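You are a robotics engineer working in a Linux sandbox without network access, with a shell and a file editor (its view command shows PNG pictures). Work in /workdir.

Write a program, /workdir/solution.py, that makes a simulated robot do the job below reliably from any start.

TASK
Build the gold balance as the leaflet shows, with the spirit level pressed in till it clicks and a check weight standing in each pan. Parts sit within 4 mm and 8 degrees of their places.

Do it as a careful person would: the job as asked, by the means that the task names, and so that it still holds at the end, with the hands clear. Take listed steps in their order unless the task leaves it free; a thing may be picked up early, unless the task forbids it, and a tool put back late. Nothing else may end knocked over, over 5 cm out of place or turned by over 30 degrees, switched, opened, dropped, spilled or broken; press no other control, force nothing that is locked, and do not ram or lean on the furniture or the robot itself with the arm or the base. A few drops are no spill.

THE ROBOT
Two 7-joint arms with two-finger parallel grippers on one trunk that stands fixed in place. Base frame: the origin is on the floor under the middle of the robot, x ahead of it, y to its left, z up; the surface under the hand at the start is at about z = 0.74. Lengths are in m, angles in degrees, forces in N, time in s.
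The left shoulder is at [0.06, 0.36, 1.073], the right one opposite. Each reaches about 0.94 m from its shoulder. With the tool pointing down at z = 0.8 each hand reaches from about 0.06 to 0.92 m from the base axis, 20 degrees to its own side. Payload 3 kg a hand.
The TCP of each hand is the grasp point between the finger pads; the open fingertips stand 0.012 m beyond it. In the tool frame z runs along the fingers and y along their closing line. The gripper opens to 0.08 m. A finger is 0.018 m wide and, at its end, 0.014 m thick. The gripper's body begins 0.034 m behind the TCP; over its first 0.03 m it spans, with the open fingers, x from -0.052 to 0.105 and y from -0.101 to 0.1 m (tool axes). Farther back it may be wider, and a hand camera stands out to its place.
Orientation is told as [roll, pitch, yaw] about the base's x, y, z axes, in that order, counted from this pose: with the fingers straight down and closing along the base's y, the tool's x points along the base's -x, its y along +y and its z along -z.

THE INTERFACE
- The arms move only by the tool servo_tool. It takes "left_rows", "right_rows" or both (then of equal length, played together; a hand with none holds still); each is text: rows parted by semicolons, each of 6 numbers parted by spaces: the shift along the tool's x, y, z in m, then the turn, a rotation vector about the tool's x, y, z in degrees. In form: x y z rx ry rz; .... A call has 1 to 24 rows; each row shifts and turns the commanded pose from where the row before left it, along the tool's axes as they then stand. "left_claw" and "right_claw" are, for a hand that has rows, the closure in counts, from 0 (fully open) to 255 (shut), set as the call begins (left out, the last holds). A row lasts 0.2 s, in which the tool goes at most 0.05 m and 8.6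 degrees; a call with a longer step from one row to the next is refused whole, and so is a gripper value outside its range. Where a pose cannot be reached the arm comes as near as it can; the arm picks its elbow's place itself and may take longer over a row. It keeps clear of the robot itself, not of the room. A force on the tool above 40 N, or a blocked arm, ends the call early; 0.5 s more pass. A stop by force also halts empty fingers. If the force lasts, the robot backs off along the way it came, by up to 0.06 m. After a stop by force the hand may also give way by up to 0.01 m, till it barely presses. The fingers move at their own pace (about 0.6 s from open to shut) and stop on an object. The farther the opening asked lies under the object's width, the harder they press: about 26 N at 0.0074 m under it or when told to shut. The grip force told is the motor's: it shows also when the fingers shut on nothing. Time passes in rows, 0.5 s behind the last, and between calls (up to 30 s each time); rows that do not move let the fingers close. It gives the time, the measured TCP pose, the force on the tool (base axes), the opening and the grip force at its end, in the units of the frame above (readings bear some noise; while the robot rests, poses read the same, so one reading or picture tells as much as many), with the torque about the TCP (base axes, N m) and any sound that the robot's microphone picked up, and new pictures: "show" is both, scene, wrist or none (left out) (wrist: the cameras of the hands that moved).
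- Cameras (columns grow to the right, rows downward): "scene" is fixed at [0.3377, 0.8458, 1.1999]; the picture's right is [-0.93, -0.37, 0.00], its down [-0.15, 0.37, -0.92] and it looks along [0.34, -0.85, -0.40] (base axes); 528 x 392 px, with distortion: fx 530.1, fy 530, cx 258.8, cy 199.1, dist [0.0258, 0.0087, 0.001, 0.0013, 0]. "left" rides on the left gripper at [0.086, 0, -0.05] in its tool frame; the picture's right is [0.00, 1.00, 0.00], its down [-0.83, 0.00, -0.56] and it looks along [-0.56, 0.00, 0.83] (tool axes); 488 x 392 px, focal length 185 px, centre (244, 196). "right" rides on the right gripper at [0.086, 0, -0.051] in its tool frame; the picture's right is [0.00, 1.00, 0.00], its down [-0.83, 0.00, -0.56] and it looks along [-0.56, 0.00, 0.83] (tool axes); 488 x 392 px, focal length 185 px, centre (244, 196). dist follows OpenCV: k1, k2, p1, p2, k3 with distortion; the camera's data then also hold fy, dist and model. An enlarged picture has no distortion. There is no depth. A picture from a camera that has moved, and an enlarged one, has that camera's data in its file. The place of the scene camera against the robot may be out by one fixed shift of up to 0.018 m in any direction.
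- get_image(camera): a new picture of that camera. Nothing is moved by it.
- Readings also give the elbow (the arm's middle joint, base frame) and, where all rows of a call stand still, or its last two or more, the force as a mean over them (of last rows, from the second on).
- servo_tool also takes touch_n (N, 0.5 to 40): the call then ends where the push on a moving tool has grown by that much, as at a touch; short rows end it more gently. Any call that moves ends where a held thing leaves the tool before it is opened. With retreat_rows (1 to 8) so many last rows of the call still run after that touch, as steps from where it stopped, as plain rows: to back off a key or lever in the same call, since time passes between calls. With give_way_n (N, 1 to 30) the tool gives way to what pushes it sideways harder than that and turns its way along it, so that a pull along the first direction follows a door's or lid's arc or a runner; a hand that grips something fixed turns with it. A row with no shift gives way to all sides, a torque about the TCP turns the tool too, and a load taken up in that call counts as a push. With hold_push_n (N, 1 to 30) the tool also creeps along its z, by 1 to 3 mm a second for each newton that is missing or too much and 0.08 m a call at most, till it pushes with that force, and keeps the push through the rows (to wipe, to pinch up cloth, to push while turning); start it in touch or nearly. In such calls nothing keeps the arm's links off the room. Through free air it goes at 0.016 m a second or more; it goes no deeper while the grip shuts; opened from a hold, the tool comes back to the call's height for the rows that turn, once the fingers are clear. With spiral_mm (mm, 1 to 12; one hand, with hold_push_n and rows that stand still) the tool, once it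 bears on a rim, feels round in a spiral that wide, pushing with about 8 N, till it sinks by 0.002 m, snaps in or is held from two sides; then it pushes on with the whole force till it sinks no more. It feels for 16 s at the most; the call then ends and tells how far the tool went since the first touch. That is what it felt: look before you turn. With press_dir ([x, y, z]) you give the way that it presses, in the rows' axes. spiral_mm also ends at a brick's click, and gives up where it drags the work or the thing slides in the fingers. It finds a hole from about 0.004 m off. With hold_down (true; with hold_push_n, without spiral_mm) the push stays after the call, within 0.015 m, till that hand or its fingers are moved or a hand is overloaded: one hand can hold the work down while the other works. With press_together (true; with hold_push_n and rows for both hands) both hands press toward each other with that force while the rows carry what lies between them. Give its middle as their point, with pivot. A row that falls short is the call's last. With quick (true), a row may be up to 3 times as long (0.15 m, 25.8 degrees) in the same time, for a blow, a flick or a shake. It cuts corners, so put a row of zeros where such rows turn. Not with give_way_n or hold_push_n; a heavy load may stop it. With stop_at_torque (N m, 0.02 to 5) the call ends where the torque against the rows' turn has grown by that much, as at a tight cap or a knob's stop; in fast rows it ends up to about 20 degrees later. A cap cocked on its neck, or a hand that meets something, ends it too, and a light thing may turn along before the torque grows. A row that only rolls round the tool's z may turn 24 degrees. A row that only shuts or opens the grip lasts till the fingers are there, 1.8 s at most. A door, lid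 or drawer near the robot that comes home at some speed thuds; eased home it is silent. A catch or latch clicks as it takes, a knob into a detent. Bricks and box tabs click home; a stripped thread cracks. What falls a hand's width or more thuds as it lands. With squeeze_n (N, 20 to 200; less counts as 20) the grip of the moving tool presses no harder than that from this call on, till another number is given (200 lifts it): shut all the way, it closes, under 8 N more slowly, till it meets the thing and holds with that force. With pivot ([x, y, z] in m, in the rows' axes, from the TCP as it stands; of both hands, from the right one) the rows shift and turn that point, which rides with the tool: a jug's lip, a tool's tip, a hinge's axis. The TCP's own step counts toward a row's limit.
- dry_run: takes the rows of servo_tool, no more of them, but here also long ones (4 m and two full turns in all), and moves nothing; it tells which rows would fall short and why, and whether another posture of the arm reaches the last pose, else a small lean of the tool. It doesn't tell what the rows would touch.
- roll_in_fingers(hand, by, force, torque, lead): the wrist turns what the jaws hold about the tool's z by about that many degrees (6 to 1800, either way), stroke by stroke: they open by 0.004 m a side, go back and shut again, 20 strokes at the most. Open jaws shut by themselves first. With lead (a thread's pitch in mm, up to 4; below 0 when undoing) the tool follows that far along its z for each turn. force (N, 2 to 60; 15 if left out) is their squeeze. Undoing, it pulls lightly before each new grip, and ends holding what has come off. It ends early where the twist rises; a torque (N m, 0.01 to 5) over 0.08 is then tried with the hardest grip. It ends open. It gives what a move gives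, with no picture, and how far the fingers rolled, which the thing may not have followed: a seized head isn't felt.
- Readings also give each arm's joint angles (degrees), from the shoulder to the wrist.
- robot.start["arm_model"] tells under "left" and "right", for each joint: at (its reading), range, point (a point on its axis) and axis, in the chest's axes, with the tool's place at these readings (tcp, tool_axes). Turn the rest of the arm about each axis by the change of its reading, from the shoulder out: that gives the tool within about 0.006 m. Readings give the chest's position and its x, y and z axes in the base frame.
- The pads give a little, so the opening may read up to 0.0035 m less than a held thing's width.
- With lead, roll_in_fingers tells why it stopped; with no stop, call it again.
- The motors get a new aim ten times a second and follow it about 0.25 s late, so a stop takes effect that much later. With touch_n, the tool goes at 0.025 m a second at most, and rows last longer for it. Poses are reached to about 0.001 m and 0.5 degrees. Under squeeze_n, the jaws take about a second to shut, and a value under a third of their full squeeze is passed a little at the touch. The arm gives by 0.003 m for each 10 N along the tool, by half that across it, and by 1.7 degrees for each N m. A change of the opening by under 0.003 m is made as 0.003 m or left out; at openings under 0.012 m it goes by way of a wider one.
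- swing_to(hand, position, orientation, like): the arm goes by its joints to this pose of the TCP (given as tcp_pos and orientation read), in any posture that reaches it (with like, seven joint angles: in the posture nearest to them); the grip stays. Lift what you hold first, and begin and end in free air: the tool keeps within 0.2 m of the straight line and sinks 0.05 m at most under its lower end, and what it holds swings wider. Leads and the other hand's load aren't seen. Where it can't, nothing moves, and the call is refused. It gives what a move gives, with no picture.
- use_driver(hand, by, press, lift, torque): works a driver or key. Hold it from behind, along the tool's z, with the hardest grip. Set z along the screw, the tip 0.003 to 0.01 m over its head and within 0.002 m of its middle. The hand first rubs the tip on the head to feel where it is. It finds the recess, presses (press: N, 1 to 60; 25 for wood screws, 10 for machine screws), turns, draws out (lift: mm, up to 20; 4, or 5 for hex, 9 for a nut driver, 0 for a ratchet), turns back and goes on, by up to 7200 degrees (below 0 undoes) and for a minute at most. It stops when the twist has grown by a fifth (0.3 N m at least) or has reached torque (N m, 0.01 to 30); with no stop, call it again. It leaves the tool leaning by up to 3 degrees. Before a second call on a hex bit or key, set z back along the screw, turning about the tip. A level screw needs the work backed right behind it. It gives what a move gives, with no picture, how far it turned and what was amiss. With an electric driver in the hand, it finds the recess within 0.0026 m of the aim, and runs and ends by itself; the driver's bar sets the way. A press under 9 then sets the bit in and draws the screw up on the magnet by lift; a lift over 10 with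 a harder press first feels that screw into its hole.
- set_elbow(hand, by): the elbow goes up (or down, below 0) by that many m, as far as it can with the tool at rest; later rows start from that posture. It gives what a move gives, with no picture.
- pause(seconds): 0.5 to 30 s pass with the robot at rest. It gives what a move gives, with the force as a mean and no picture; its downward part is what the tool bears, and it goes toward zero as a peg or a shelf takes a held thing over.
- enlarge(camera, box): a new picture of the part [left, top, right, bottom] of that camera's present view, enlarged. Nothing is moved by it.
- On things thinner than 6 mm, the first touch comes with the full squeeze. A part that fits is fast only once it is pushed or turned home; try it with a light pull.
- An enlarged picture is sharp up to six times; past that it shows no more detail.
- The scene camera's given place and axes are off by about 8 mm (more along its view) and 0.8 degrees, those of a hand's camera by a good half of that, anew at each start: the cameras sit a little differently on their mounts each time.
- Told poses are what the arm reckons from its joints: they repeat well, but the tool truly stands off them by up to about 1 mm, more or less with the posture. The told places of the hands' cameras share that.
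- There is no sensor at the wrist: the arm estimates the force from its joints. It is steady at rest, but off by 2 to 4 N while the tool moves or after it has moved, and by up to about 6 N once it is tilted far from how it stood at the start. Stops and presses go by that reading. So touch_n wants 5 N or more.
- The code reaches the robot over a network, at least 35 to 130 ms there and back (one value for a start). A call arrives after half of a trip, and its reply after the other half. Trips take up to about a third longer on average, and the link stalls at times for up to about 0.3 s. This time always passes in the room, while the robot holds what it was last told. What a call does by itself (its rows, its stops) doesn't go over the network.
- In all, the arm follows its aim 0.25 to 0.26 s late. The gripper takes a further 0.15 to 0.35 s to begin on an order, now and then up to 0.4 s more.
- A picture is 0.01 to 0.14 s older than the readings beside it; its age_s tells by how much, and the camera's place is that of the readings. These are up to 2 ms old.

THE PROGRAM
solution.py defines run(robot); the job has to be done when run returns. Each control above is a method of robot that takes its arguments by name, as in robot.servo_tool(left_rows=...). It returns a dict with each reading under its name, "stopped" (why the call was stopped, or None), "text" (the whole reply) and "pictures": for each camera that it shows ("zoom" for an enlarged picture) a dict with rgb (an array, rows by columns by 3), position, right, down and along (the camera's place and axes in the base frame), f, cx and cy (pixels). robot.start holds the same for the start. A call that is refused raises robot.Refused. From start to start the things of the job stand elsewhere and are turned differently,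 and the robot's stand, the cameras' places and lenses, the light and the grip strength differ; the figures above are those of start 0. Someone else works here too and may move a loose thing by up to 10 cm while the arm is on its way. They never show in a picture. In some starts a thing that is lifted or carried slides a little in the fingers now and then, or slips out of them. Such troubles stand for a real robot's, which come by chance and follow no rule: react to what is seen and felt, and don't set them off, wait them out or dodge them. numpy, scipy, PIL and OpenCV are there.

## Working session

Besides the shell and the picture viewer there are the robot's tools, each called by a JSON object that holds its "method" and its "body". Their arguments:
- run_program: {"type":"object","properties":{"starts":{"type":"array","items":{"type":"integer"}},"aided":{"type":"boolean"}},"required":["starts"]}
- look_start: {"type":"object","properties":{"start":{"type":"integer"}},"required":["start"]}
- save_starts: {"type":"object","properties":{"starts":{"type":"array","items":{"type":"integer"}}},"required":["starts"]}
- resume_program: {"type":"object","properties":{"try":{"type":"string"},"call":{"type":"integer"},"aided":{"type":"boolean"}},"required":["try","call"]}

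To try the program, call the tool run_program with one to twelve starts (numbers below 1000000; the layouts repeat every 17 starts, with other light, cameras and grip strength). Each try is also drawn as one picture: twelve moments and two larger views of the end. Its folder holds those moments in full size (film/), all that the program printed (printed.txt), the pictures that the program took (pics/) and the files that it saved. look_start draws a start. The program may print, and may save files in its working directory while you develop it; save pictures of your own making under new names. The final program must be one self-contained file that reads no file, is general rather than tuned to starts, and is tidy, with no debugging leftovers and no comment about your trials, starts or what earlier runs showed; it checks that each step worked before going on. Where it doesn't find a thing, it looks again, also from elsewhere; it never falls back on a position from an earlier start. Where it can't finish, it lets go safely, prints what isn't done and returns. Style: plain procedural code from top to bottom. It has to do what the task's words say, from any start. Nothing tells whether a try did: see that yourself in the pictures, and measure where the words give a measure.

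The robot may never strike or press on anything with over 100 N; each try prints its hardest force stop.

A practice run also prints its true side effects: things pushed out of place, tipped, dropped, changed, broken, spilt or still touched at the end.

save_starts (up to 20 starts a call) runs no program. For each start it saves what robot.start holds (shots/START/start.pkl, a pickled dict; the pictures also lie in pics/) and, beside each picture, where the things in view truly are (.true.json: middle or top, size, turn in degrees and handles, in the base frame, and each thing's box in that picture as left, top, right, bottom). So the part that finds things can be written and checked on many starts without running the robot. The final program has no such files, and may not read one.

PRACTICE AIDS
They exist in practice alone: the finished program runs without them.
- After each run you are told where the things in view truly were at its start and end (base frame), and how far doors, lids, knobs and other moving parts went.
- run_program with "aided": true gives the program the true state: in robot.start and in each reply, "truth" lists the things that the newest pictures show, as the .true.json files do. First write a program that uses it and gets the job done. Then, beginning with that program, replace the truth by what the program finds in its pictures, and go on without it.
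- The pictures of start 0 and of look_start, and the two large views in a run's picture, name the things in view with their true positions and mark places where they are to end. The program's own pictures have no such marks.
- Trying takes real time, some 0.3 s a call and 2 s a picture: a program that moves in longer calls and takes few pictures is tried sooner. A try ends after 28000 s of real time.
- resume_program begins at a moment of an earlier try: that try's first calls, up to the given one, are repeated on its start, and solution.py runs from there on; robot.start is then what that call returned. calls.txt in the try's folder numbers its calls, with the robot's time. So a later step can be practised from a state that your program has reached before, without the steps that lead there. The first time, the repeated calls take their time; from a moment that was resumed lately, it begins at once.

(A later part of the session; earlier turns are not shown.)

```bash
cd /workdir && wc -l src/* dev/*.py && cat src/00_head.py src/10_geometry.py src/20_shapes.py src/25_kit.py
```

```text
    30 src/00_head.py
   100 src/10_geometry.py
   169 src/20_shapes.py
   105 src/25_kit.py
    68 src/30_fit.py
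   316 src/35_search.py
    64 src/40_calib.py
   211 src/50_move.py
   159 src/60_plan.py
   260 src/70_work.py
     7 dev/build.py
    17 dev/dims.py
    12 dev/e1.py
    15 dev/e2.py
    25 dev/e3.py
    33 dev/e4.py
    45 dev/e5.py
    10 dev/e6.py
     4 dev/e7.py
    49 dev/hooks.py
    47 dev/lib0.py
    37 dev/load.py
    13 dev/sheet.py
     3 dev/t1.py
    18 dev/t10.py
    20 dev/t11.py
     7 dev/t2.py
    14 dev/t3.py
    13 dev/t4.py
    16 dev/t5.py
    10 dev/t6.py
    15 dev/t7.py
    12 dev/t8.py
    10 dev/t9.py
  1934 total
"""Builds the gold balance: finds the parts with the hand cameras and sets them in, step by step."""
import functools
import itertools

import cv2
import numpy as np
from numpy.linalg import inv, norm
from scipy import ndimage
from scipy.optimize import least_squares, linear_sum_assignment
from scipy.spatial.transform import Rotation

MM = 0.001
UP = np.array([0.0, 0.0, 1.0])
HANDS = ('left', 'right')
SIDE = dict(left=1, right=-1)
SHOULDER = {hand: np.array([0.06, 0.36 * SIDE[hand], 1.073]) for hand in HANDS}
TABLE_ABOUT = 0.74
MAP_CORNER, MAP_SIZE = np.array([0.1, -0.8]), (1200, 1600)  # height maps, in cells of 1 mm
BLURS = (2.5, 1.2)  # pixels, for a coarse and a fine search

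READINGS = {}  # the robot's newest readings
AIM = {}  # the pose that each hand was last sent to
LENS = {}  # each hand camera's told mount on the tool, focal length and centre
MOUNT_FIX = {hand: np.eye(4) for hand in HANDS}  # each camera's true pose against the told one
ARM_FIX = {hand: np.zeros(3) for hand in HANDS}  # the shift that makes both arms agree on where the base is
FIXTURES = {}  # the poses of the base, the board and the leaflet
LOOSE = []  # the parts that are not yet set in, each a dict with its kind and pose
SEATED = {}  # the parts that are, by the name of their seat


# ---------------------------------------------------------------- poses and pictures

def pose(position=(0, 0, 0), rotation=None):
    matrix = np.eye(4)
    matrix[:3, 3] = position
    if rotation is not None:
        matrix[:3, :3] = rotation
    return matrix


def turn(axis, degrees):
    """A pose that only turns, about 'x', 'y', 'z' or a direction."""
    axis = np.eye(3)['xyz'.index(axis)] if isinstance(axis, str) else unit(axis)
    return pose(rotation=cv2.Rodrigues(axis * np.radians(degrees))[0])


def nudge(six):
    """A pose from a shift and a rotation vector."""
    return pose(six[:3], cv2.Rodrigues(np.array(six[3:6], float))[0])


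def shifted(matrix, by):
    return pose(by) @ matrix


def apply(matrix, points):
    return points @ matrix[:3, :3].T + matrix[:3, 3]


def apply_each(matrices, points):
    return points @ matrices[:, :3, :3].transpose(0, 2, 1) + matrices[:, None, :3, 3]


def unit(vectors):
    vectors = np.asarray(vectors, float)
    return vectors / (norm(vectors, axis=-1, keepdims=True) + 1e-12)


def ramp(values, none, full):
    return np.clip((values - none) / (full - none), 0, 1)


def degrees_between(a, b):
    return np.degrees(np.arccos(np.clip(unit(a) @ unit(b), -1, 1)))


def rotation_vector(matrix):
    return Rotation.from_matrix(matrix[:3, :3]).as_rotvec()


def turned_onto(matrix, column, direction):
    """The pose turned the shortest way, about its own origin, till that axis has the direction."""
    axis = np.cross(matrix[:3, column], direction)
    if norm(axis) < 1e-9:
        axis = matrix[:3, (column + 1) % 3]
    spin = turn(axis, degrees_between(matrix[:3, column], direction))
    return pose(matrix[:3, 3], spin[:3, :3] @ matrix[:3, :3])


def camera_of(view):
    return shifted(view['told'] @ MOUNT_FIX[view['hand']], ARM_FIX[view['hand']])


def project(view, points, camera=None):
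    """Pixels of points; those behind the camera land far outside the picture."""
    camera = camera_of(view) if camera is None else camera
    local = (points - camera[:3, 3]) @ camera[:3, :3]
    return local[..., :2] / np.maximum(local[..., 2:], 1e-4) * view['f'] + view['centre']


def on_level(view, pixels, height, camera=None):
    """Where the rays through pixels meet a level plane."""
    camera = camera_of(view) if camera is None else camera
    rays = np.c_[(pixels - view['centre']) / view['f'], np.ones(len(pixels))] @ camera[:3, :3].T
    return camera[:3, 3] + rays * ((height - camera[2, 3]) / rays[:, 2:])


def in_picture(view, pixels, margin=2):
    height, width = view['rgb'].shape[:2]
    u, v = pixels[..., 0], pixels[..., 1]
    return (u >= margin) & (u <= width - 1 - margin) & (v >= margin) & (v <= height - 1 - margin)


def sample(image, pixels):
    """The image's values at a 2-D array of pixels."""
    return cv2.remap(image, pixels.astype(np.float32), None, cv2.INTER_LINEAR, borderMode=cv2.BORDER_REPLICATE)


def make_view(hand, picture):
    axes = np.c_[picture['right'], picture['down'], picture['along']]
    return dict(hand=hand, rgb=picture['rgb'], f=picture['f'],
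                centre=np.array([picture['cx'], picture['cy']]) - 0.5,
                told=pose(picture['position'], Rotation.from_matrix(axes).as_matrix()))


def shrunk(view, times):
    rgb = cv2.resize(view['rgb'], None, fx=1 / times, fy=1 / times, interpolation=cv2.INTER_AREA)
    return dict(view, rgb=rgb, f=view['f'] / times, centre=(view['centre'] + 0.5) / times - 0.5)


# ---------------------------------------------------------------- shapes, as convex solids and edges

def box(x0, x1, y0, y1, z0, z1):
    return dict(low=np.array([x0, y0, z0]) * MM, high=np.array([x1, y1, z1]) * MM, frame=np.eye(4))


def tipped(solid, frame):
    return dict(solid, frame=frame)


def lathe(*profile, at=(0, 0)):
    """A round solid from its (radius, height) corners, foot first."""
    return dict(profile=np.array(profile) * MM, at=np.array([*at, 0]) * MM)


def ring(radius, height, at=(0, 0), sunk=0):
    """A circle that shows on a top face, or that far down in a mouth."""
    angles = np.linspace(0, 2 * np.pi, 25)
    x, y = at[0] + radius * np.cos(angles), at[1] + radius * np.sin(angles)
    return dict(line=np.c_[x, y, 0 * x + height - sunk] * MM, sunk=sunk * MM)


def oblong(x0, x1, y0, y1, height, sunk=0):
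    line = [[x, y, height - sunk] for x, y in [(x0, y0), (x1, y0), (x1, y1), (x0, y1), (x0, y0)]]
    return dict(line=np.array(line) * MM, sunk=sunk * MM)


def spread(start, end, spacing):
    count = max(1, int(round(norm(end - start) / spacing)))
    return start + np.outer((np.arange(count) + 0.5) / count, end - start)


def box_parts(solid, spacing):
    """A box's planes, corners, and edge points with their tangents and the normals of both faces."""
    low, high, frame = solid['low'], solid['high'], solid['frame']
    axes = frame[:3, :3].T
    planes = np.r_[np.c_[axes, high + axes @ frame[:3, 3]], np.c_[-axes, -low - axes @ frame[:3, 3]]]
    edges = []
    for along, side_a, side_b in itertools.product(range(3), (-1, 1), (-1, 1)):
        a, b = (along + 1) % 3, (along + 2) % 3
        start = low.copy()
        start[a], start[b] = (high if side_a > 0 else low)[a], (high if side_b > 0 else low)[b]
        for point in spread(start, start + np.eye(3)[along] * (high - low), spacing):
            edges.append([apply(frame, point), axes[along], side_a * axes[a], side_b * axes[b]])
    return np.tile(planes, (3, 1)), apply(frame, np.array(list(itertools.product(*zip(low, high))))), edges


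def lathe_parts(solid, spacing):
    """A round solid's cones (planes and corners), the points of its rims, and points along its wall."""
    profile, at = solid['profile'], solid['at']
    angles = np.arange(16) * np.pi / 8
    outward = np.c_[np.cos(angles), np.sin(angles), 0 * angles]
    cones, rims, walls = [], [], []
    for (r0, z0), (r1, z1) in zip(profile, profile[1:]):
        if z1 > z0:
            slope = (r1 - r0) / (z1 - z0)
            sides = np.c_[outward - slope * UP, outward @ at + 0.98 * r0 - slope * z0] / np.hypot(1, slope)
            corners = np.r_[outward * r0 + z0 * UP, outward * r1 + z1 * UP] + at
            cones.append((np.r_[sides, [[0, 0, 1, z1], [0, 0, -1, -z0]]], corners))
            walls += [[*at[:2], z, r, slope] for r, z in spread(np.array([r0, z0]), np.array([r1, z1]), spacing)]
    steps = unit(np.diff(np.r_[[[0, profile[0, 1]]], profile, [[0, profile[-1, 1]]]], axis=0))
    for (r, z), before, after in zip(profile, steps, steps[1:]):
        if before[0] * after[1] - before[1] * after[0] > 0.05:
            out_r, out_z = unit([before[1] + after[1], -before[0] - after[0]])
            for angle in np.linspace(0, 2 * np.pi, max(8, int(2 * np.pi * r / spacing)), endpoint=False):
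                radial = np.array([np.cos(angle), np.sin(angle), 0])
                rims.append([at + r * radial + z * UP, np.cross(UP, radial), out_r * radial + out_z * UP])
    return cones, rims, walls


def grid(low, high, spacing):
    """Points that fill a box, with its corners."""
    counts = np.ceil((np.array(high) - low) / spacing - 1e-6).astype(int) + 1
    return np.array(list(itertools.product(*map(np.linspace, low, high, counts))))


def skin_of(solid, spacing):
    """Points all over a solid's surface."""
    if 'profile' not in solid:
        points = grid(solid['low'], solid['high'], spacing)
        return apply(solid['frame'], points[((points == solid['low']) | (points == solid['high'])).any(1)])
    profile, points = np.r_[[[0, solid['profile'][0, 1]]], solid['profile']], []
    for start, end in zip(profile, profile[1:]):
        for r, z in np.linspace(end, start, int(norm(end - start) / spacing) + 1, endpoint=False):
            angles = np.linspace(0, 2 * np.pi, max(8, int(2 * np.pi * r / spacing)), endpoint=False)
            points.append(np.c_[r * np.cos(angles), r * np.sin(angles), 0 * angles + z] + solid['at'])
    return np.vstack(points)


def gap_to(planes, points):
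    """About how far points are outside the nearest solid; below zero inside."""
    return (np.tensordot(points, planes[..., :3], (-1, -1)) - planes[..., 3]).max(-1).min(-1)


def ray_spans(planes, origins, directions):
    """For each ray and solid, where the ray enters and leaves; it misses where it would leave first."""
    room = planes[..., 3] - np.tensordot(origins, planes[..., :3], (-1, -1))
    rate = np.tensordot(directions, planes[..., :3], (-1, -1)) + 1e-12
    cuts = room / rate
    return np.where(rate < 0, cuts, -np.inf).max(-1), np.where(rate > 0, cuts, np.inf).min(-1)


def make_shape(solids, marks=(), spacing=1.5, skin=8):
    spacing *= MM
    pieces, edges, creases, walls = [], [], [], []
    for solid in solids:
        if 'profile' in solid:
            cones, rims, wall = lathe_parts(solid, spacing)
            pieces, edges, walls = pieces + cones, edges + rims, walls + wall
        else:
            planes, corners, crease = box_parts(solid, spacing)
            pieces, creases = pieces + [(planes, corners)], creases + crease
    planes = np.array([piece[0] for piece in pieces])
    for point, tangent, a, b in creases:
        if gap_to(planes, point + 0.1 * MM * np.array([a - b, b - a])).min() > 0:
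            edges.append([point, tangent, unit(a + b)])
    edges = [[point, tangent, point + 0.2 * MM * out] for point, tangent, out in edges]
    plain = len(edges)
    for mark in marks:
        for start, end in zip(mark['line'], mark['line'][1:]):
            lift = (mark['sunk'] + 0.2 * MM) * UP
            edges += [[point, unit(end - start), point + lift] for point in spread(start, end, spacing)]
    corners = [piece[1] for piece in pieces]
    low, high = np.vstack(corners).min(0), np.vstack(corners).max(0)
    cloud = np.random.default_rng(0).uniform(low, high, (4000, 3))
    return dict(planes=planes, corners=corners, edges=np.array(edges), plain=plain,
                walls=np.array(walls).reshape(-1, 5), inside=cloud[gap_to(planes, cloud) < -0.5 * MM][:12],
                skin=np.vstack([skin_of(solid, skin * MM) for solid in solids]),
                middle=(low + high) / 2, size=high - low, round=all('profile' in solid for solid in solids))


def outline(shape, eye):
    """The shape's edges as seen from a point: points, tangents, and whether each bounds it or is a mark."""
    edges = [shape['edges']]
    axis, radius, slope = shape['walls'][:, :3], shape['walls'][:, 3], shape['walls'][:, 4]
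    to_eye = eye - axis
    cosine = (radius + slope * to_eye[:, 2]) / (np.hypot(to_eye[:, 0], to_eye[:, 1]) + 1e-9)
    for side in (-1, 1):
        angle = np.arctan2(to_eye[:, 1], to_eye[:, 0]) + side * np.arccos(np.clip(cosine, -1, 1))
        radial = np.c_[np.cos(angle), np.sin(angle), 0 * angle]
        points = axis + radius[:, None] * radial
        wall = np.stack([points, unit(slope[:, None] * radial + UP), points + 0.2 * MM * radial], 1)
        edges.append(wall[abs(cosine) < 0.97])
    points, tangents, probes = np.concatenate(edges).transpose(1, 0, 2)
    sight = unit(eye - probes)
    enters, leaves = ray_spans(shape['planes'], probes, sight)
    hits = enters < leaves
    marked = (np.arange(len(points)) >= shape['plain']) & (np.arange(len(points)) < len(shape['edges']))
    shown = ~(hits & (leaves > 0)).any(1) & (abs((tangents * sight).sum(1)) < 0.96)
    shown &= ~marked | (sight[:, 2] > np.where(probes[:, 2] - points[:, 2] > 0.3 * MM, 0.7, 0.25))
    return points[shown], tangents[shown], (marked | ~hits.any(1))[shown]


def hidden_by(things, points, eye):
    """Which points lie behind any of the things, a list of (kind, pose)."""
    hidden = np.zeros(len(points), bool)
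    centre = points.mean(0)
    reach = norm(points - centre, axis=1).max()
    for kind, where in things:
        shape = SHAPES[kind]
        middle = apply(where, shape['middle'])
        share = np.clip((middle - eye) @ (centre - eye) / norm(centre - eye) ** 2, 0, 1)
        if norm(eye + share * (centre - eye) - middle) < norm(shape['size']) / 2 + reach:
            local = apply(inv(where), points)
            enters, leaves = ray_spans(shape['planes'], local, unit(apply(inv(where), eye) - local))
            hidden |= ((enters < leaves - 0.1 * MM) & (leaves > 1.5 * MM)).any(1)
    return hidden


# ---------------------------------------------------------------- the kit, in mm
# A part's frame lies in the middle of its foot. The frames of the base and of the job board lie in the middle of the
# marble's top, with x to the back.

BOARD_TOP = -24
TABLE_TOP = -33

SHAPES = dict(
    base=make_shape([box(-49.9, 49.9, -130, 130, BOARD_TOP, -0.6)],
                    [ring(9.35, 0, (0, 92), 1.5), ring(9.35, 0, (0, -92), 1.5), ring(8.3, 0, (-33, 0), 1.5),
                     oblong(-12.3, 12.3, -9.35, 9.35, 0, 1.5)], spacing=2.5),
    board=make_shape([box(-200, 90, -370, 370, TABLE_TOP, BOARD_TOP),
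                      box(-58, -51, -78, 78, BOARD_TOP, -18), box(51, 58, -78, 78, BOARD_TOP, -18),
                      box(-30, 30, 131, 138, BOARD_TOP, -18), box(-30, 30, -138, -131, BOARD_TOP, -18),
                      box(-131, -99, 56, 64, BOARD_TOP, -16), box(-131, -99, -64, -56, BOARD_TOP, -16),
                      box(0, 30, 240, 340, BOARD_TOP, -11), box(-6, 36, 172, 208, BOARD_TOP, -11),
                      box(12, 38, -260, -170, BOARD_TOP, 13),
                      box(-85, -65, 174, 206, BOARD_TOP, -8), box(-87, -63, 248, 272, BOARD_TOP, -13)],
                     [ring(4.1, 13, (25, -191), 0.8), ring(4.1, 13, (25, -239), 0.8)], spacing=4),
    leaflet=make_shape([box(0, 300, -210, 210, -2, 0)],
                       [oblong(19, 73, -196, -57, 0), ring(15, 0, (46, -78)), ring(15, 0, (46, -175)),
                        oblong(8, 96, -51, 101, 0)], spacing=6),
    level=make_shape([lathe((7, 0), (8, 1), (8, 13.6), (7, 14.6))], [ring(3, 14.6)], 1),
    collar=make_shape([lathe((7, 0), (7.5, 0.5), (7.5, 9.5), (7, 10))], [ring(2.8, 10, sunk=1)], 1),
    post=make_shape([lathe((8, 0), (9, 1), (9, 40), (8.9, 40), (9, 41), (9, 66.4), (8.4, 67))], [ring(4, 67, sunk=4)]),
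    carrier=make_shape([lathe((1.3, 0), (3.5, 6), (3.5, 34), (8.5, 34), (9, 34.5), (9, 43.2), (8.2, 44), (4.5, 44),
                              (4.5, 49), (3.5, 50))], spacing=1),
    weight=make_shape([lathe((8.4, 0), (9, 0.6), (9, 22), (5.5, 24.5), (5.5, 26), (8, 28), (8, 29.5), (6.5, 31))],
                      spacing=1),
    pan=make_shape([lathe((10, 0), (10, 7), (24, 9), (29, 14), (29, 23))], [ring(27.8, 23)], 2),
    pointer=make_shape([lathe((1.5, 0), (2.3, 1), (2.3, 8), (6, 8), (6, 16.5), (4.5, 18), (1.9, 18), (0.6, 50))],
                       spacing=1),
    plate=make_shape([box(-1.4, 1.4, -7, 7, 0, 44), box(-1.4, 1.4, -23, 23, 44, 72)]),
    pillar=make_shape([box(-12, 12, -9, 9, 0, 66), box(-12, -6.3, -9, 9, 66, 76), box(6.3, 12, -9, 9, 66, 76),
                       box(-12, -6.3, -9, -2.75, 76, 84.2), box(-12, -6.3, 2.75, 9, 76, 84.2),
                       box(6.3, 12, -9, -2.75, 76, 84.2), box(6.3, 12, 2.75, 9, 76, 84.2),
                       box(12, 23.8, -10.3, 10.3, 56, 76)], [oblong(15.9, 19.9, -7.3, 7.3, 76, 2)]),
    beam=make_shape([box(-5.5, 5.5, -82, 82, 0, 14), box(-9.7, 9.7, 82, 102, 0, 14), box(-9.7, 9.7, -102, -82, 0, 14),
                     box(-12.6, -5.5, -2.3, 2.3, 7.6, 12), box(5.5, 12.6, -2.3, 2.3, 7.6, 12),
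                     lathe((2.5, 14), (2.5, 21), (1.5, 22), at=(0, 46)),
                     lathe((2.5, 14), (2.5, 21), (1.5, 22), at=(0, -46))],
                    [ring(5.6, 14, (0, 92)), ring(5.6, 14, (0, -92)), ring(3.7, 14)], 2),
    hand=make_shape([box(-20, 20, -103, 103, -105, -34), box(-53, -20, -18, 18, -82, -44), box(20, 95, -13, 13, -80, -60),
                     tipped(box(-13, 13, -13, 13, -26, 0), pose((86 * MM, 0, -50 * MM)) @ turn('y', -34)),
                     lathe((55, -260), (55, -105))], spacing=20, skin=12),
    finger=make_shape([box(-9, 9, 0, 14, -8, 12), box(-10.5, 10.5, 10, 26, -34, -24),
                       tipped(box(-10, 10, 0, 7, -27, 0), pose((0, 7 * MM, -6 * MM)) @ turn('x', 33))], skin=4.7),
)
MATERIAL = dict(leaflet='grey', level='brass', collar='brass', post='brass', carrier='steel', weight='steel',
                pan='brass', pointer='red', plate='brass', pillar='brass', beam='black')
LOOK_ALIKES = [('pan',), ('beam',), ('pillar', 'post'), ('plate',), ('pointer',), ('level', 'collar'),
               ('weight', 'carrier')]

# Spots that tell a part's ends and its look-alikes apart: their colour, their places, and the way they face.
SIGNS = dict(level=[('lime', [(5, 0, 14.6), (-5, 0, 14.6), (0, 5, 14.6), (0, -5, 14.6)], UP)],
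             collar=[('dark', [(0, 0, 9)], UP), ('dark', [(0, 0, 1)], -UP)],
             post=[('dark', [(0, 0, 63)], UP)],
             plate=[('grey', [(-1.4, 15, 52), (-1.4, -15, 52), (-1.4, 15, 66), (-1.4, -15, 66)], (-1, 0, 0))])

# The ways in which a part can rest on a level surface.
DOWN = turn('y', 180)
UPRIGHT, LYING = np.eye(4), turn('y', 90)
RESTS = dict(leaflet=[turn('y', -62)], level=[UPRIGHT, LYING], collar=[UPRIGHT, LYING], post=[UPRIGHT, LYING],
             weight=[UPRIGHT, LYING], carrier=[UPRIGHT, turn('y', 80), turn('y', 100)],
             pan=[UPRIGHT, turn('y', 25), DOWN], pointer=[turn('y', 70), turn('y', 97)], plate=[LYING], beam=[UPRIGHT],
             pillar=[UPRIGHT, turn('x', 90), turn('x', -90), turn('y', -90)])

# Where a part stands in the board's wooden holders, and how deep.
HOLDERS = dict(pillar=([(15, 190, -21)], 10), post=([(14.7, 263, -21), (14.7, 317, -21)], 10),
               carrier=([(25, -191, -21), (25, -239, -21)], 34),
               plate=([(-75, 190, -22)], 14), pointer=([(-75, 260, -21)], 8))

# The ways to hold a part: the axis along which the fingers close, its width, and two corners of the area between them.
GRIPS = dict(level=[('y', 16, (0, 0, 1), (0, 0, 13.6))],
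             collar=[('y', 15, (0, 0, 0.5), (0, 0, 9.5))],
             post=[('y', 18, (0, 0, 25), (0, 0, 66))],
             carrier=[('y', 18, (0, 0, 34.5), (0, 0, 43.2))],
             weight=[('y', 18, (0, 0, 1), (0, 0, 22))],
             pan=[('y', 58, (0, 0, 14), (0, 0, 23))],
             pointer=[('y', 12, (0, 0, 8), (0, 0, 16.5))],
             plate=[('x', 2.8, (0, -8, 48), (0, 8, 72)), ('y', 46, (0, 0, 44), (0, 0, 72))],
             pillar=[('y', 18, (-8, 0, 35), (8, 0, 74)), ('x', 24, (0, -8, 25), (0, 8, 50)),
                     ('x', 35.8, (5.9, -8, 57), (5.9, 8, 75))],
             beam=[('x', 11, (0, 18, 0), (0, 72, 14)), ('x', 11, (0, -72, 0), (0, -18, 14))])

# The leaflet's steps in their order: the part, what it sits on, its place there, and how deep it goes in.
SEATS = {
    'spirit level': ('level', 'base', (-33, 0, -7), 7),
    'pillar': ('pillar', 'base', (0, 0, -14), 14),
    'left post': ('post', 'base', (0, 92, -14), 14),
    'right post': ('post', 'base', (0, -92, -14), 14),
    'index plate': ('plate', 'pillar', (17.9, 0, 58), 18),
    'beam': ('beam', 'pillar', (0, 0, 68.4), 18),
    'left collar': ('collar', 'beam', (0, 46, 14), 8),
    'right collar': ('collar', 'beam', (0, -46, 14), 8),
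    'pointer': ('pointer', 'beam', (0, 0, 6), 8),
    'left carrier': ('carrier', 'beam', (0, 92, -20), 34),
    'right carrier': ('carrier', 'beam', (0, -92, -20), 34),
    'left pan': ('pan', 'left carrier', (0, 0, 44), 6),
    'right pan': ('pan', 'right carrier', (0, 0, 44), 6),
    'left weight': ('weight', 'left pan', (0, 0, 9), 14),
    'right weight': ('weight', 'right pan', (0, 0, 9), 14),
}
```

```bash
cd /workdir && cat src/30_fit.py src/35_search.py
```

```text
# ---------------------------------------------------------------- fitting a shape to pictures

def edge_offsets(view, pixels, normals, reach):
    """How far along its normal the likeliest edge lies from each pixel, and how clear it is (0 to 1)."""
    if 'smooth' not in view:
        view['smooth'] = cv2.GaussianBlur(np.sqrt(view['rgb'].astype(np.float32) + 8), (0, 0), 0.9)
        view['grain'] = float(np.median(norm(view['smooth'][:, 2:] - view['smooth'][:, :-2], axis=2)))
    steps = np.arange(-int(reach) - 3, int(reach) + 4)
    across = pixels[:, None] + steps[:, None] * normals[:, None]
    tangents = normals[:, None, ::-1] * [1, -1]
    colours = sum(sample(view['smooth'], across + k * tangents) for k in (-2, 0, 2)) / 3
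    slope = norm(colours[:, 2:] - colours[:, :-2], axis=2)
    before, here, after = slope[:, :-2], slope[:, 1:-1], slope[:, 2:]
    offsets = steps[2:-2] + np.clip(peak_shift(before, here, after), -0.5, 0.5)
    strength = np.maximum(here - 1.2 * view['grain'], 0) * ((here >= before) & (here > after))
    clarity = strength / (strength + 0.35)
    rows, best = np.arange(len(pixels)), (clarity * np.exp(-(offsets / reach) ** 2)).argmax(1)
    return offsets[rows, best], clarity[rows, best]


def edge_readings(shape, where, view, reach, cover):
    """For the shape's edges in one view: points, the way across each edge, its offset, clarity and weight."""
    camera = camera_of(view)
    eye = camera[:3, 3]
    points, tangents, bounding = outline(shape, apply(inv(where), eye))
    points, tangents = apply(where, points), tangents @ where[:3, :3].T
    pixels = project(view, points)
    keep = in_picture(view, pixels, 5)
    if keep.any():
        keep[keep] = ~hidden_by(list(cover) + view.get('own hand', []), points[keep], eye)
    if not keep.any():
        return np.zeros((0, 9))
    points, tangents, pixels = points[keep], tangents[keep], pixels[keep]
    across = unit(np.cross(tangents, points - eye))
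    normals = unit(project(view, points + 0.1 * MM * tangents) - pixels)[:, ::-1] * [1, -1]
    scale = ((project(view, points + 0.1 * MM * across) - pixels) * normals).sum(1) / (0.1 * MM)
    offsets, clarity = edge_offsets(view, pixels, normals, max(1.5, reach * np.median(abs(scale))))
    return np.c_[points, across, offsets * scale / (scale ** 2 + 1), clarity, np.where(bounding[keep], 1.0, 0.25)]


def fit(kind, guess, views, cover=(), slack=(5, 5, 5, 10, 10, 10), frame=np.eye(4), reaches=(2, 1.2, 0.7, 0.5)):
    """The pose near the guess at which the shape's edges lie best on those of the views, and how well (0 to 1).

    slack tells how far it may be from the guess, in mm along and degrees about the frame's axes."""
    shape, axes = SHAPES[kind], frame[:3, :3]
    slack = np.r_[np.array(slack[:3]) * MM, np.radians(slack[3:])]
    about = pose(apply(guess, shape['middle']), axes)
    change, where, quality = np.zeros(6), guess, 0.0
    for reach in np.repeat(reaches, 2) * MM:
        readings = np.vstack([edge_readings(shape, where, view, reach, cover) for view in views])
        if len(readings) < 12:
            return guess, 0.0
        across, (offsets, clarity, weights) = readings[:, 3:6], readings[:, 6:].T
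        rates = np.c_[across @ axes, np.cross(readings[:, :3] - apply(where, shape['middle']), across) @ axes]
        stiffness = np.diag(slack ** -2.0)
        if shape['round']:
            spin = np.r_[np.zeros(3), where[:3, 2] @ axes]
            stiffness = stiffness + 1e4 * np.outer(spin, spin)
        step = np.zeros(6)
        for _ in range(4):
            trust = weights * clarity / (1 + ((offsets - rates @ step) / (0.4 * reach)) ** 2) / (0.6 * MM) ** 2
            step = np.linalg.solve(rates.T * trust @ rates + stiffness, rates.T * trust @ offsets - stiffness @ change)
        change += step
        where = about @ nudge(change) @ inv(about) @ guess
        quality = np.average(clarity * np.exp(-((offsets - rates @ step) / reach) ** 2), weights=weights)
    return where, quality


# ---------------------------------------------------------------- searching pictures for things

def cells_of(points):
    """Indices of points in a height map, whose cells are 1 mm wide."""
    cells = np.rint((points[..., :2] - MAP_CORNER) / MM).astype(int)
    return np.clip(cells[..., 0], 0, MAP_SIZE[0] - 1), np.clip(cells[..., 1], 0, MAP_SIZE[1] - 1)


def table_height():
    return FIXTURES['base'][2, 3] + TABLE_TOP * MM if FIXTURES else TABLE_ABOUT


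def height_map(things, under=None):
    """The height of the things, a list of (kind, pose), as seen from above; on the table or on another map."""
    heights = np.full(MAP_SIZE, table_height() if under is None else under, np.float32)
    for kind, where in things:
        for planes, corners in zip(SHAPES[kind]['planes'], SHAPES[kind]['corners']):
            rows, cols = cells_of(apply(where, corners))
            patch = np.s_[rows.min():rows.max() + 1, cols.min():cols.max() + 1]
            x, y = np.mgrid[patch] * MM + MAP_CORNER[:, None, None]
            enters, leaves = ray_spans(planes[None], apply(inv(where), np.dstack([x, y, 0 * x])), where[2, :3])
            heights[patch] = np.maximum(heights[patch], np.where(enters < leaves, leaves, 0)[..., 0])
    return heights


def set_down(kind, poses, heights):
    """The poses, each raised or lowered till the part rests on the height map."""
    points = apply_each(poses, evenly(SHAPES[kind]['skin'], 100))
    poses[:, 2, 3] += (heights[cells_of(points)] - points[..., 2]).max(1)
    return poses


def colour_maps(rgb):
    """How much each pixel looks like each material, from 0 to 1."""
    red, green, blue = cv2.split(cv2.GaussianBlur(rgb.astype(np.float32), (0, 0), 1.0) + 6)
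    top = np.maximum(np.maximum(red, green), blue)
    yellow = (np.minimum(red, green) - blue) / top
    mat = ramp((green - (red + blue) / 2) / top, 0.07, 0.13) * ramp(green / red, 0.9, 1.0) * ramp(yellow, 0.45, 0.35)
    grey = ramp((red - blue) / top, 0.4, 0.25) * (1 - 0.7 * mat)
    around = cv2.medianBlur(np.minimum(top, 255).astype(np.uint8), 61) + np.float32(1)
    return dict(mat=mat, grey=grey, brass=ramp(yellow, 0.3, 0.46), red=ramp((red - green) / top, 0.35, 0.5),
                lime=ramp(yellow, 0.25, 0.4) * ramp(green / red, 0.95, 1.05), dark=ramp(top / around, 0.65, 0.4),
                black=grey * ramp(top / around, 0.95, 0.7))


def edge_field(rgb):
    """Thin, sharp edges as vectors whose angle is twice that of the edge's normal and whose length is up to 1."""
    shades = np.sqrt(rgb.astype(np.float32) + 8)
    fine, coarse = (np.gradient(cv2.GaussianBlur(shades, (0, 0), blur), axis=(0, 1)) for blur in (0.8, 3))
    squares = ((fine[1] + 1j * fine[0]) ** 2).sum(2)
    slope, angle = np.sqrt(abs(squares)), np.angle(squares)
    pixels = np.dstack(np.mgrid[:rgb.shape[0], :rgb.shape[1]][::-1])
    across = np.dstack([np.cos(angle / 2), np.sin(angle / 2)])
    ridge = (slope >= sample(slope, pixels + across)) & (slope > sample(slope, pixels - across))
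    strength = np.maximum(slope - norm(np.dstack(coarse), axis=2) - 1.5 * np.median(slope), 0) * ridge
    return np.dstack([np.cos(angle), np.sin(angle)]) * (strength / (strength + 0.12))[..., None]


def search_maps(view):
    """The view with maps of its materials and of its edges, without the edges of the board and the base."""
    field = edge_field(view['rgb'])
    for kind in ('base', 'board'):
        points, tangents, _ = outline(SHAPES[kind], apply(inv(FIXTURES[kind]), camera_of(view)[:3, 3]))
        ends = project(view, apply(FIXTURES[kind], points[:, None] + 2 * MM * tangents[:, None] * [[-1], [1]]))
        cv2.polylines(field, list(ends[in_picture(view, ends[:, 0], -9)].round().astype(np.int32)), False, (0, 0), 2)
    maps = colour_maps(view['rgb']) | {blur: cv2.GaussianBlur(field, (0, 0), blur) * 2.3 * blur for blur in BLURS}
    maps['steel'] = maps['grey'] * ramp(cv2.GaussianBlur(norm(field, axis=2), (0, 0), 2), 0.02, 0.09)
    return view | maps


def explain_away(views, kind, where):
    """Wipes a thing that was found off the views' maps."""
    for view in views:
        mask = np.zeros(view['rgb'].shape[:2], np.uint8)
        for corners in SHAPES[kind]['corners']:
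            pixels = np.clip(project(view, apply(where, corners)), -9999, 9999)
            cv2.fillConvexPoly(mask, cv2.convexHull(pixels.round().astype(np.int32)), 1)
        mask = cv2.dilate(mask, np.ones((5, 5))) > 0
        for name in ('brass', 'steel', 'black', 'red') + (() if kind == 'leaflet' else BLURS):
            view[name][mask] *= 0.5 if kind == 'leaflet' else 0


def evenly(points, count):
    return points[np.linspace(0, len(points) - 1, count).astype(int)]


@functools.lru_cache(None)
def stencil(kind, polar, azimuth):
    """As seen from a direction: points of a shape's outline, the next points along it, and points in and beside it."""
    shape = SHAPES[kind]
    eye = shape['middle'] + (turn('z', azimuth) @ turn('y', polar + 1))[:3, 2] * 0.33
    points, tangents, bounding = outline(shape, eye)
    picks = evenly(np.repeat(np.arange(len(points)), np.where(bounding, 4, 1)), 36)
    points, tangents = points[picks], tangents[picks]
    across = unit(np.cross(tangents, points - eye)) * 3.5 * MM
    beside = np.r_[points + across, points - across]
    enters, leaves = ray_spans(shape['planes'], beside, unit(eye - beside))
    outside = evenly(beside[(enters > leaves).all(1)], 14)
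    return np.r_[points, points + MM * tangents, shape['inside'], outside].astype(np.float32)


def likeness(kind, poses, views, blur):
    """For each pose, how well the views show the shape's outline and material there (0 to about 0.6)."""
    shape, total, shown = SHAPES[kind], np.zeros(len(poses)), np.zeros(len(poses))
    middles = poses[:, :3, :3] @ shape['middle'] + poses[:, :3, 3]
    for view in views:
        camera = camera_of(view)
        near = np.flatnonzero(in_picture(view, project(view, middles), -max(shape['size']) * view['f']))
        for some in np.array_split(near, len(near) // 4000 + 1) if len(near) else []:
            axes = poses[some, :3, :3]
            sight = unit(np.einsum('nji,nj->ni', axes, camera[:3, 3] - middles[some]))
            azimuth = np.arctan2(sight[:, 1], sight[:, 0])
            if shape['round']:
                axes, azimuth = axes @ Rotation.from_rotvec(np.outer(azimuth, UP)).as_matrix(), 0 * azimuth
            steps = np.rint(np.degrees([np.arccos(sight[:, 2]), azimuth % (2 * np.pi)]) / [[10], [20]]).astype(int)
            keys, index = np.unique(steps[0] * 100 + steps[1], return_inverse=True)
            points = np.array([stencil(kind, key // 100 * 10, key % 100 * 20) for key in keys])[index]
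            local = points @ (axes.transpose(0, 2, 1) @ camera[:3, :3]).astype(np.float32)
            local += ((poses[some, :3, 3] - camera[:3, 3]) @ camera[:3, :3])[:, None]
            pixels = local[..., :2] / local[..., 2:] * np.float32(view['f']) + view['centre'].astype(np.float32)
            on, along, inside, outside = np.split(pixels, [36, 72, 84], 1)
            (u, v), field, seen = np.moveaxis(along - on, 2, 0), sample(view[blur], on), in_picture(view, on)
            edges = (field[..., 0] * (v * v - u * u) - field[..., 1] * 2 * u * v) / (u * u + v * v + 1e-6)
            material = view[MATERIAL[kind]]
            colour = (0.2 + 0.8 * sample(material, inside).mean(1)) * (1 - 0.6 * sample(material, outside).mean(1))
            total[some] += (np.clip(edges, -0.1, 0.8) * seen).mean(1) * colour
            shown[some] += seen.mean(1)
    return total / (shown + 0.6)


def best_apart(kind, poses, scores, count, gap):
    """The best poses, of which no two are alike: about as far apart as the gap at some point of the shape."""
    shape = SHAPES[kind]
    probes = shape['middle'] + np.r_[np.diag(shape['size']), -np.diag(shape['size'])] / 2
    order = np.argsort(-scores)[:6000]
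    places = (poses[order, :3, :3] @ probes.T + poses[order, :3, 3:])[..., [2, 5] if shape['round'] else slice(6)]
    chosen = []
    while len(order) and len(chosen) < count:
        chosen.append(order[0])
        others = norm(places - places[0], axis=1).max(1) > gap
        order, places = order[others], places[others]
    return poses[chosen], scores[chosen]


def improve(kind, poses, views, heights, shift, angles, blur):
    """For each pose, the best of a cloud of poses about it, each resting on the height map."""
    middle = SHAPES[kind]['middle']
    changes = np.r_[np.zeros((1, 5)), np.random.default_rng(len(poses)).normal(size=(79, 5))]
    cloud = np.repeat(poses[:, None], len(changes), 1)
    cloud[..., :3, :3] = Rotation.from_rotvec(changes[:, 2:] * angles, degrees=True).as_matrix() @ cloud[..., :3, :3]
    cloud[..., :3, 3] += (poses[:, None, :3, :3] - cloud[..., :3, :3]) @ middle
    cloud[..., :2, 3] += changes[:, :2] * shift
    cloud = set_down(kind, cloud.reshape(-1, 4, 4), heights)
    scores = likeness(kind, cloud, views, blur)
    best = scores.reshape(len(poses), -1).argmax(1) + np.arange(len(poses)) * len(changes)
    return cloud[best], scores[best]


def poses_at(kind, spots, rests, yaws):
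    """Each way to rest, at each yaw, with the shape's middle over each spot."""
    turns = np.array([turn('z', yaw) @ rest for rest in rests
                      for yaw in (yaws[:1] if SHAPES[kind]['round'] and abs(rest[2, 2]) > 0.999 else yaws)])
    poses = np.repeat(turns[None] @ pose(-SHAPES[kind]['middle']), len(spots), 0)
    poses[..., :2, 3] += spots[:, None, :2]
    return poses.reshape(-1, 4, 4)


def likely_spots(kind, views, heights, area, count):
    """The spots in an area (x0, x1, y0, y1) at which the views show most of the part's material."""
    spots = np.mgrid[area[0]:area[1]:3.5 * MM, area[2]:area[3]:3.5 * MM].transpose(1, 2, 0)
    points = np.dstack([spots, heights[cells_of(spots)] + 10 * MM])
    total, shown = 0, 0.5
    for view in views:
        pixels = project(view, points)
        total = total + sample(cv2.GaussianBlur(view[MATERIAL[kind]], (0, 0), 4), pixels) * in_picture(view, pixels)
        shown = shown + in_picture(view, pixels)
    sign = np.where(heights[cells_of(spots)] < heights.min() + 50 * MM, total / shown, 0)
    sign = sign / (0.1 + ndimage.maximum_filter(sign, 7)) * (sign > 0.12)
    return spots.reshape(-1, 2)[np.argsort(-sign.ravel())[:min(count, (sign > 0).sum())]]


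def in_holders(kind, area=(-9, 9, -9, 9)):
    """The poses in which a kind of part can stand in the board's holders in an area."""
    places = [FIXTURES['board'] @ pose(np.array(place) * MM) for place in HOLDERS.get(kind, [()])[0]]
    return np.array([place @ turn('z', yaw) for place in places for yaw in ((0, 180) if kind == 'pillar' else (0,))
                     if area[0] < place[0, 3] < area[1] and area[2] < place[1, 3] < area[3]]).reshape(-1, 4, 4)


def search(kind, views, heights, area):
    """The likeliest poses of a kind of part in an area, with their likeness, best first."""
    step = min(22.5, np.degrees(14 * MM / max(SHAPES[kind]['size'])))
    yaws = np.arange(0, 180 if kind in ('beam', 'collar') else 360, step)
    spots = likely_spots(kind, views, heights, area, 80000 // (len(yaws) * len(RESTS[kind])))
    if not len(spots):
        return in_holders(kind, area), likeness(kind, in_holders(kind, area), views, BLURS[1])
    poses = set_down(kind, poses_at(kind, spots, RESTS[kind], yaws), heights)
    poses, scores = best_apart(kind, poses, likeness(kind, poses, views, BLURS[0]), 60, 8 * MM)
    for count, shift, blur in [(40, 2, BLURS[0]), (24, 1.3, BLURS[1]), (16, 0.8, BLURS[1]), (10, 0.5, BLURS[1])]:
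        poses, scores = improve(kind, poses, views, heights, shift * MM, shift * step * np.array([0.35, 0.35, 0.2]), blur)
        poses, scores = best_apart(kind, poses, scores, count, 5 * MM)
    poses = np.r_[poses, in_holders(kind, area)]
    return best_apart(kind, poses, likeness(kind, poses, views, BLURS[1]), 12, 5 * MM)


def find_board(views):
    """The pose of the job board, from the outline of its green mat."""
    height = TABLE_ABOUT + (BOARD_TOP - TABLE_TOP) * MM
    x, y = np.mgrid[0.2:1.1:2 * MM, -0.7:0.7:2 * MM]
    points, green, shown = np.dstack([x, y, 0 * x + height]), 0, 1e-3
    for view in views:
        pixels = project(view, points)
        green = green + sample(colour_maps(view['rgb'])['mat'], pixels) * in_picture(view, pixels)
        shown = shown + in_picture(view, pixels)
    labels, count = ndimage.label(ndimage.binary_opening(green / shown > 0.5, iterations=2))
    if not count:
        return None
    mat = labels == np.bincount(labels.ravel())[1:].argmax() + 1
    centre, sides, angle = cv2.minAreaRect(points[mat][:, :2].astype(np.float32))
    if abs(np.sort(sides) - SHAPES['board']['size'][:2]).max() > 0.04:
        return None
    middle = SHAPES['board']['middle']
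    return pose((*centre, height)) @ turn('z', (angle + 45) % 90 - 45) @ pose((-middle[0], -middle[1], -BOARD_TOP * MM))


def find_leaflet(views):
    """The pose of the leaflet behind the board, and its likeness."""
    base = FIXTURES['base']
    spots = apply(base, np.mgrid[0.15:0.4:6 * MM, -0.3:0.3:6 * MM, 0:1].reshape(3, -1).T)
    poses = poses_at('leaflet', spots, RESTS['leaflet'], np.arange(-27, 28, 3))
    poses[:, 2, 3] = table_height()
    poses, scores = best_apart('leaflet', poses, likeness('leaflet', poses, views, 2.5), 20, 10 * MM)
    for shift, blur in [(4, 2.5), (2, 2.5), (1, 1.2)]:
        poses, scores = improve('leaflet', poses, views, height_map([]), shift * MM, [0, 0, shift / 3], blur)
    return poses[scores.argmax()], scores.max()


def find_parts(kinds, views, heights, area, ruled_out=()):
    """Finds a part for each of the kinds, look-alikes together; gives (kind, pose, likeness) for those that show."""
    found = []
    for group in LOOK_ALIKES:
        wanted = [kind for kind in kinds if kind in group]
        sites = []
        for kind in dict.fromkeys(wanted):
            for where, score in zip(*search(kind, views, heights, area)):
                middle = apply(where, SHAPES[kind]['middle'])
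                if any(norm((middle - spot)[:2]) < 15 * MM for spot in ruled_out):
                    continue
                apart = max(17 * MM, 0.45 * max(SHAPES[kind]['size'][:2]))
                site = next((site for site in sites if norm((site['middle'] - middle)[:2]) < apart), None)
                if site is None:
                    sites.append(site := dict(middle=middle))
                site.setdefault(kind, (kind, where, score))
        table = [[site.get(kind, (kind, None, 0)) for site in sites] for kind in wanted]
        scores = np.array([[entry[2] for entry in row] for row in table]).reshape(len(wanted), len(sites))
        for row, col in zip(*linear_sum_assignment(scores, maximize=True)):
            if scores[row, col] > 0.06:
                found.append(table[row][col])
                explain_away(views, *table[row][col][:2])
    return found


def sign_of(kind, where, maps):
    """How far the spots that tell a part's ends apart show as they should (-1 to 1; 0 where none can be seen)."""
    total, weight = 0.0, 0.05
    for (colour, places, facing), view in itertools.product(SIGNS.get(kind, ()), maps):
        points = apply(where, np.array(places) * MM)
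        square = ramp(unit(camera_of(view)[:3, 3] - points.mean(0)) @ where[:3, :3] @ facing, 0.2 + 0.25 * (colour == 'dark'), 0.7)
        total += square * (2 * sample(view[colour], project(view, points)[None]).mean() - 1)
        weight += square
    return total / weight


def end_for_end(kind, where):
    middle = SHAPES[kind]['middle']
    return where @ pose(middle) @ turn('z' if kind == 'plate' else 'y', 180) @ pose(-middle)


def squared_up(kind, where):
    """The pose turned about the part's middle till its axis is exactly upright, level or upside down."""
    middle, axis = SHAPES[kind]['middle'], where[:3, 2]
    direction = UP * np.sign(axis[2]) if abs(axis[2]) > 0.7 else unit(axis * [1, 1, 0])
    return turned_onto(where @ pose(middle), 2, direction) @ pose(-middle)


def best_fit(guesses, views, maps, cover):
    """Fits each guess, a (kind, pose), to close views; gives the best kind, its pose and its merit."""
    results = []
    for kind, guess in guesses:
        where, quality = fit(kind, guess, views, cover, (4, 4, 4, 10, 10, 10), reaches=(2.5, 1.3, 0.7, 0.5))
        results.append((kind, where, quality + 0.15 * sign_of(kind, where, maps)))
        if kind in ('level', 'post', 'plate', 'weight') and quality > 0.3:
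            where, quality = fit(kind, end_for_end(kind, where), views, cover, (4, 4, 4, 10, 10, 10), reaches=(0.7, 0.5))
            results.append((kind, where, quality + 0.15 * sign_of(kind, where, maps)))
    return max(results, key=lambda result: result[2])


def close_maps(views, point):
    """Search maps of close views, at the scale of the survey's."""
    scales = [view['f'] * MM / norm(camera_of(view)[:3, 3] - point) for view in views]
    return [search_maps(shrunk(view, max(1.0, scale / 1.6))) for view, scale in zip(views, scales)]


def identify(kinds, guess, views, cover):
    """Which of the kinds the close views show near the guess, a (kind, pose); with its pose and merit."""
    middle = apply(guess[1], SHAPES[guess[0]]['middle'])
    maps, heights = close_maps(views, middle), height_map(FIXTURES.items())
    for kind, where in cover:
        if kind not in FIXTURES:
            explain_away(maps, kind, where)
    guesses = [guess, (guess[0], squared_up(*guess))]
    for kind in kinds:
        poses, scores = search(kind, maps, heights, (middle[:2, None] + [-22 * MM, 22 * MM]).ravel())
        guesses += [(kind, where) for where in poses[:2]] + [(kind, squared_up(kind, where)) for where in poses[:1]]
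    return best_fit(guesses, views, maps, cover)
```

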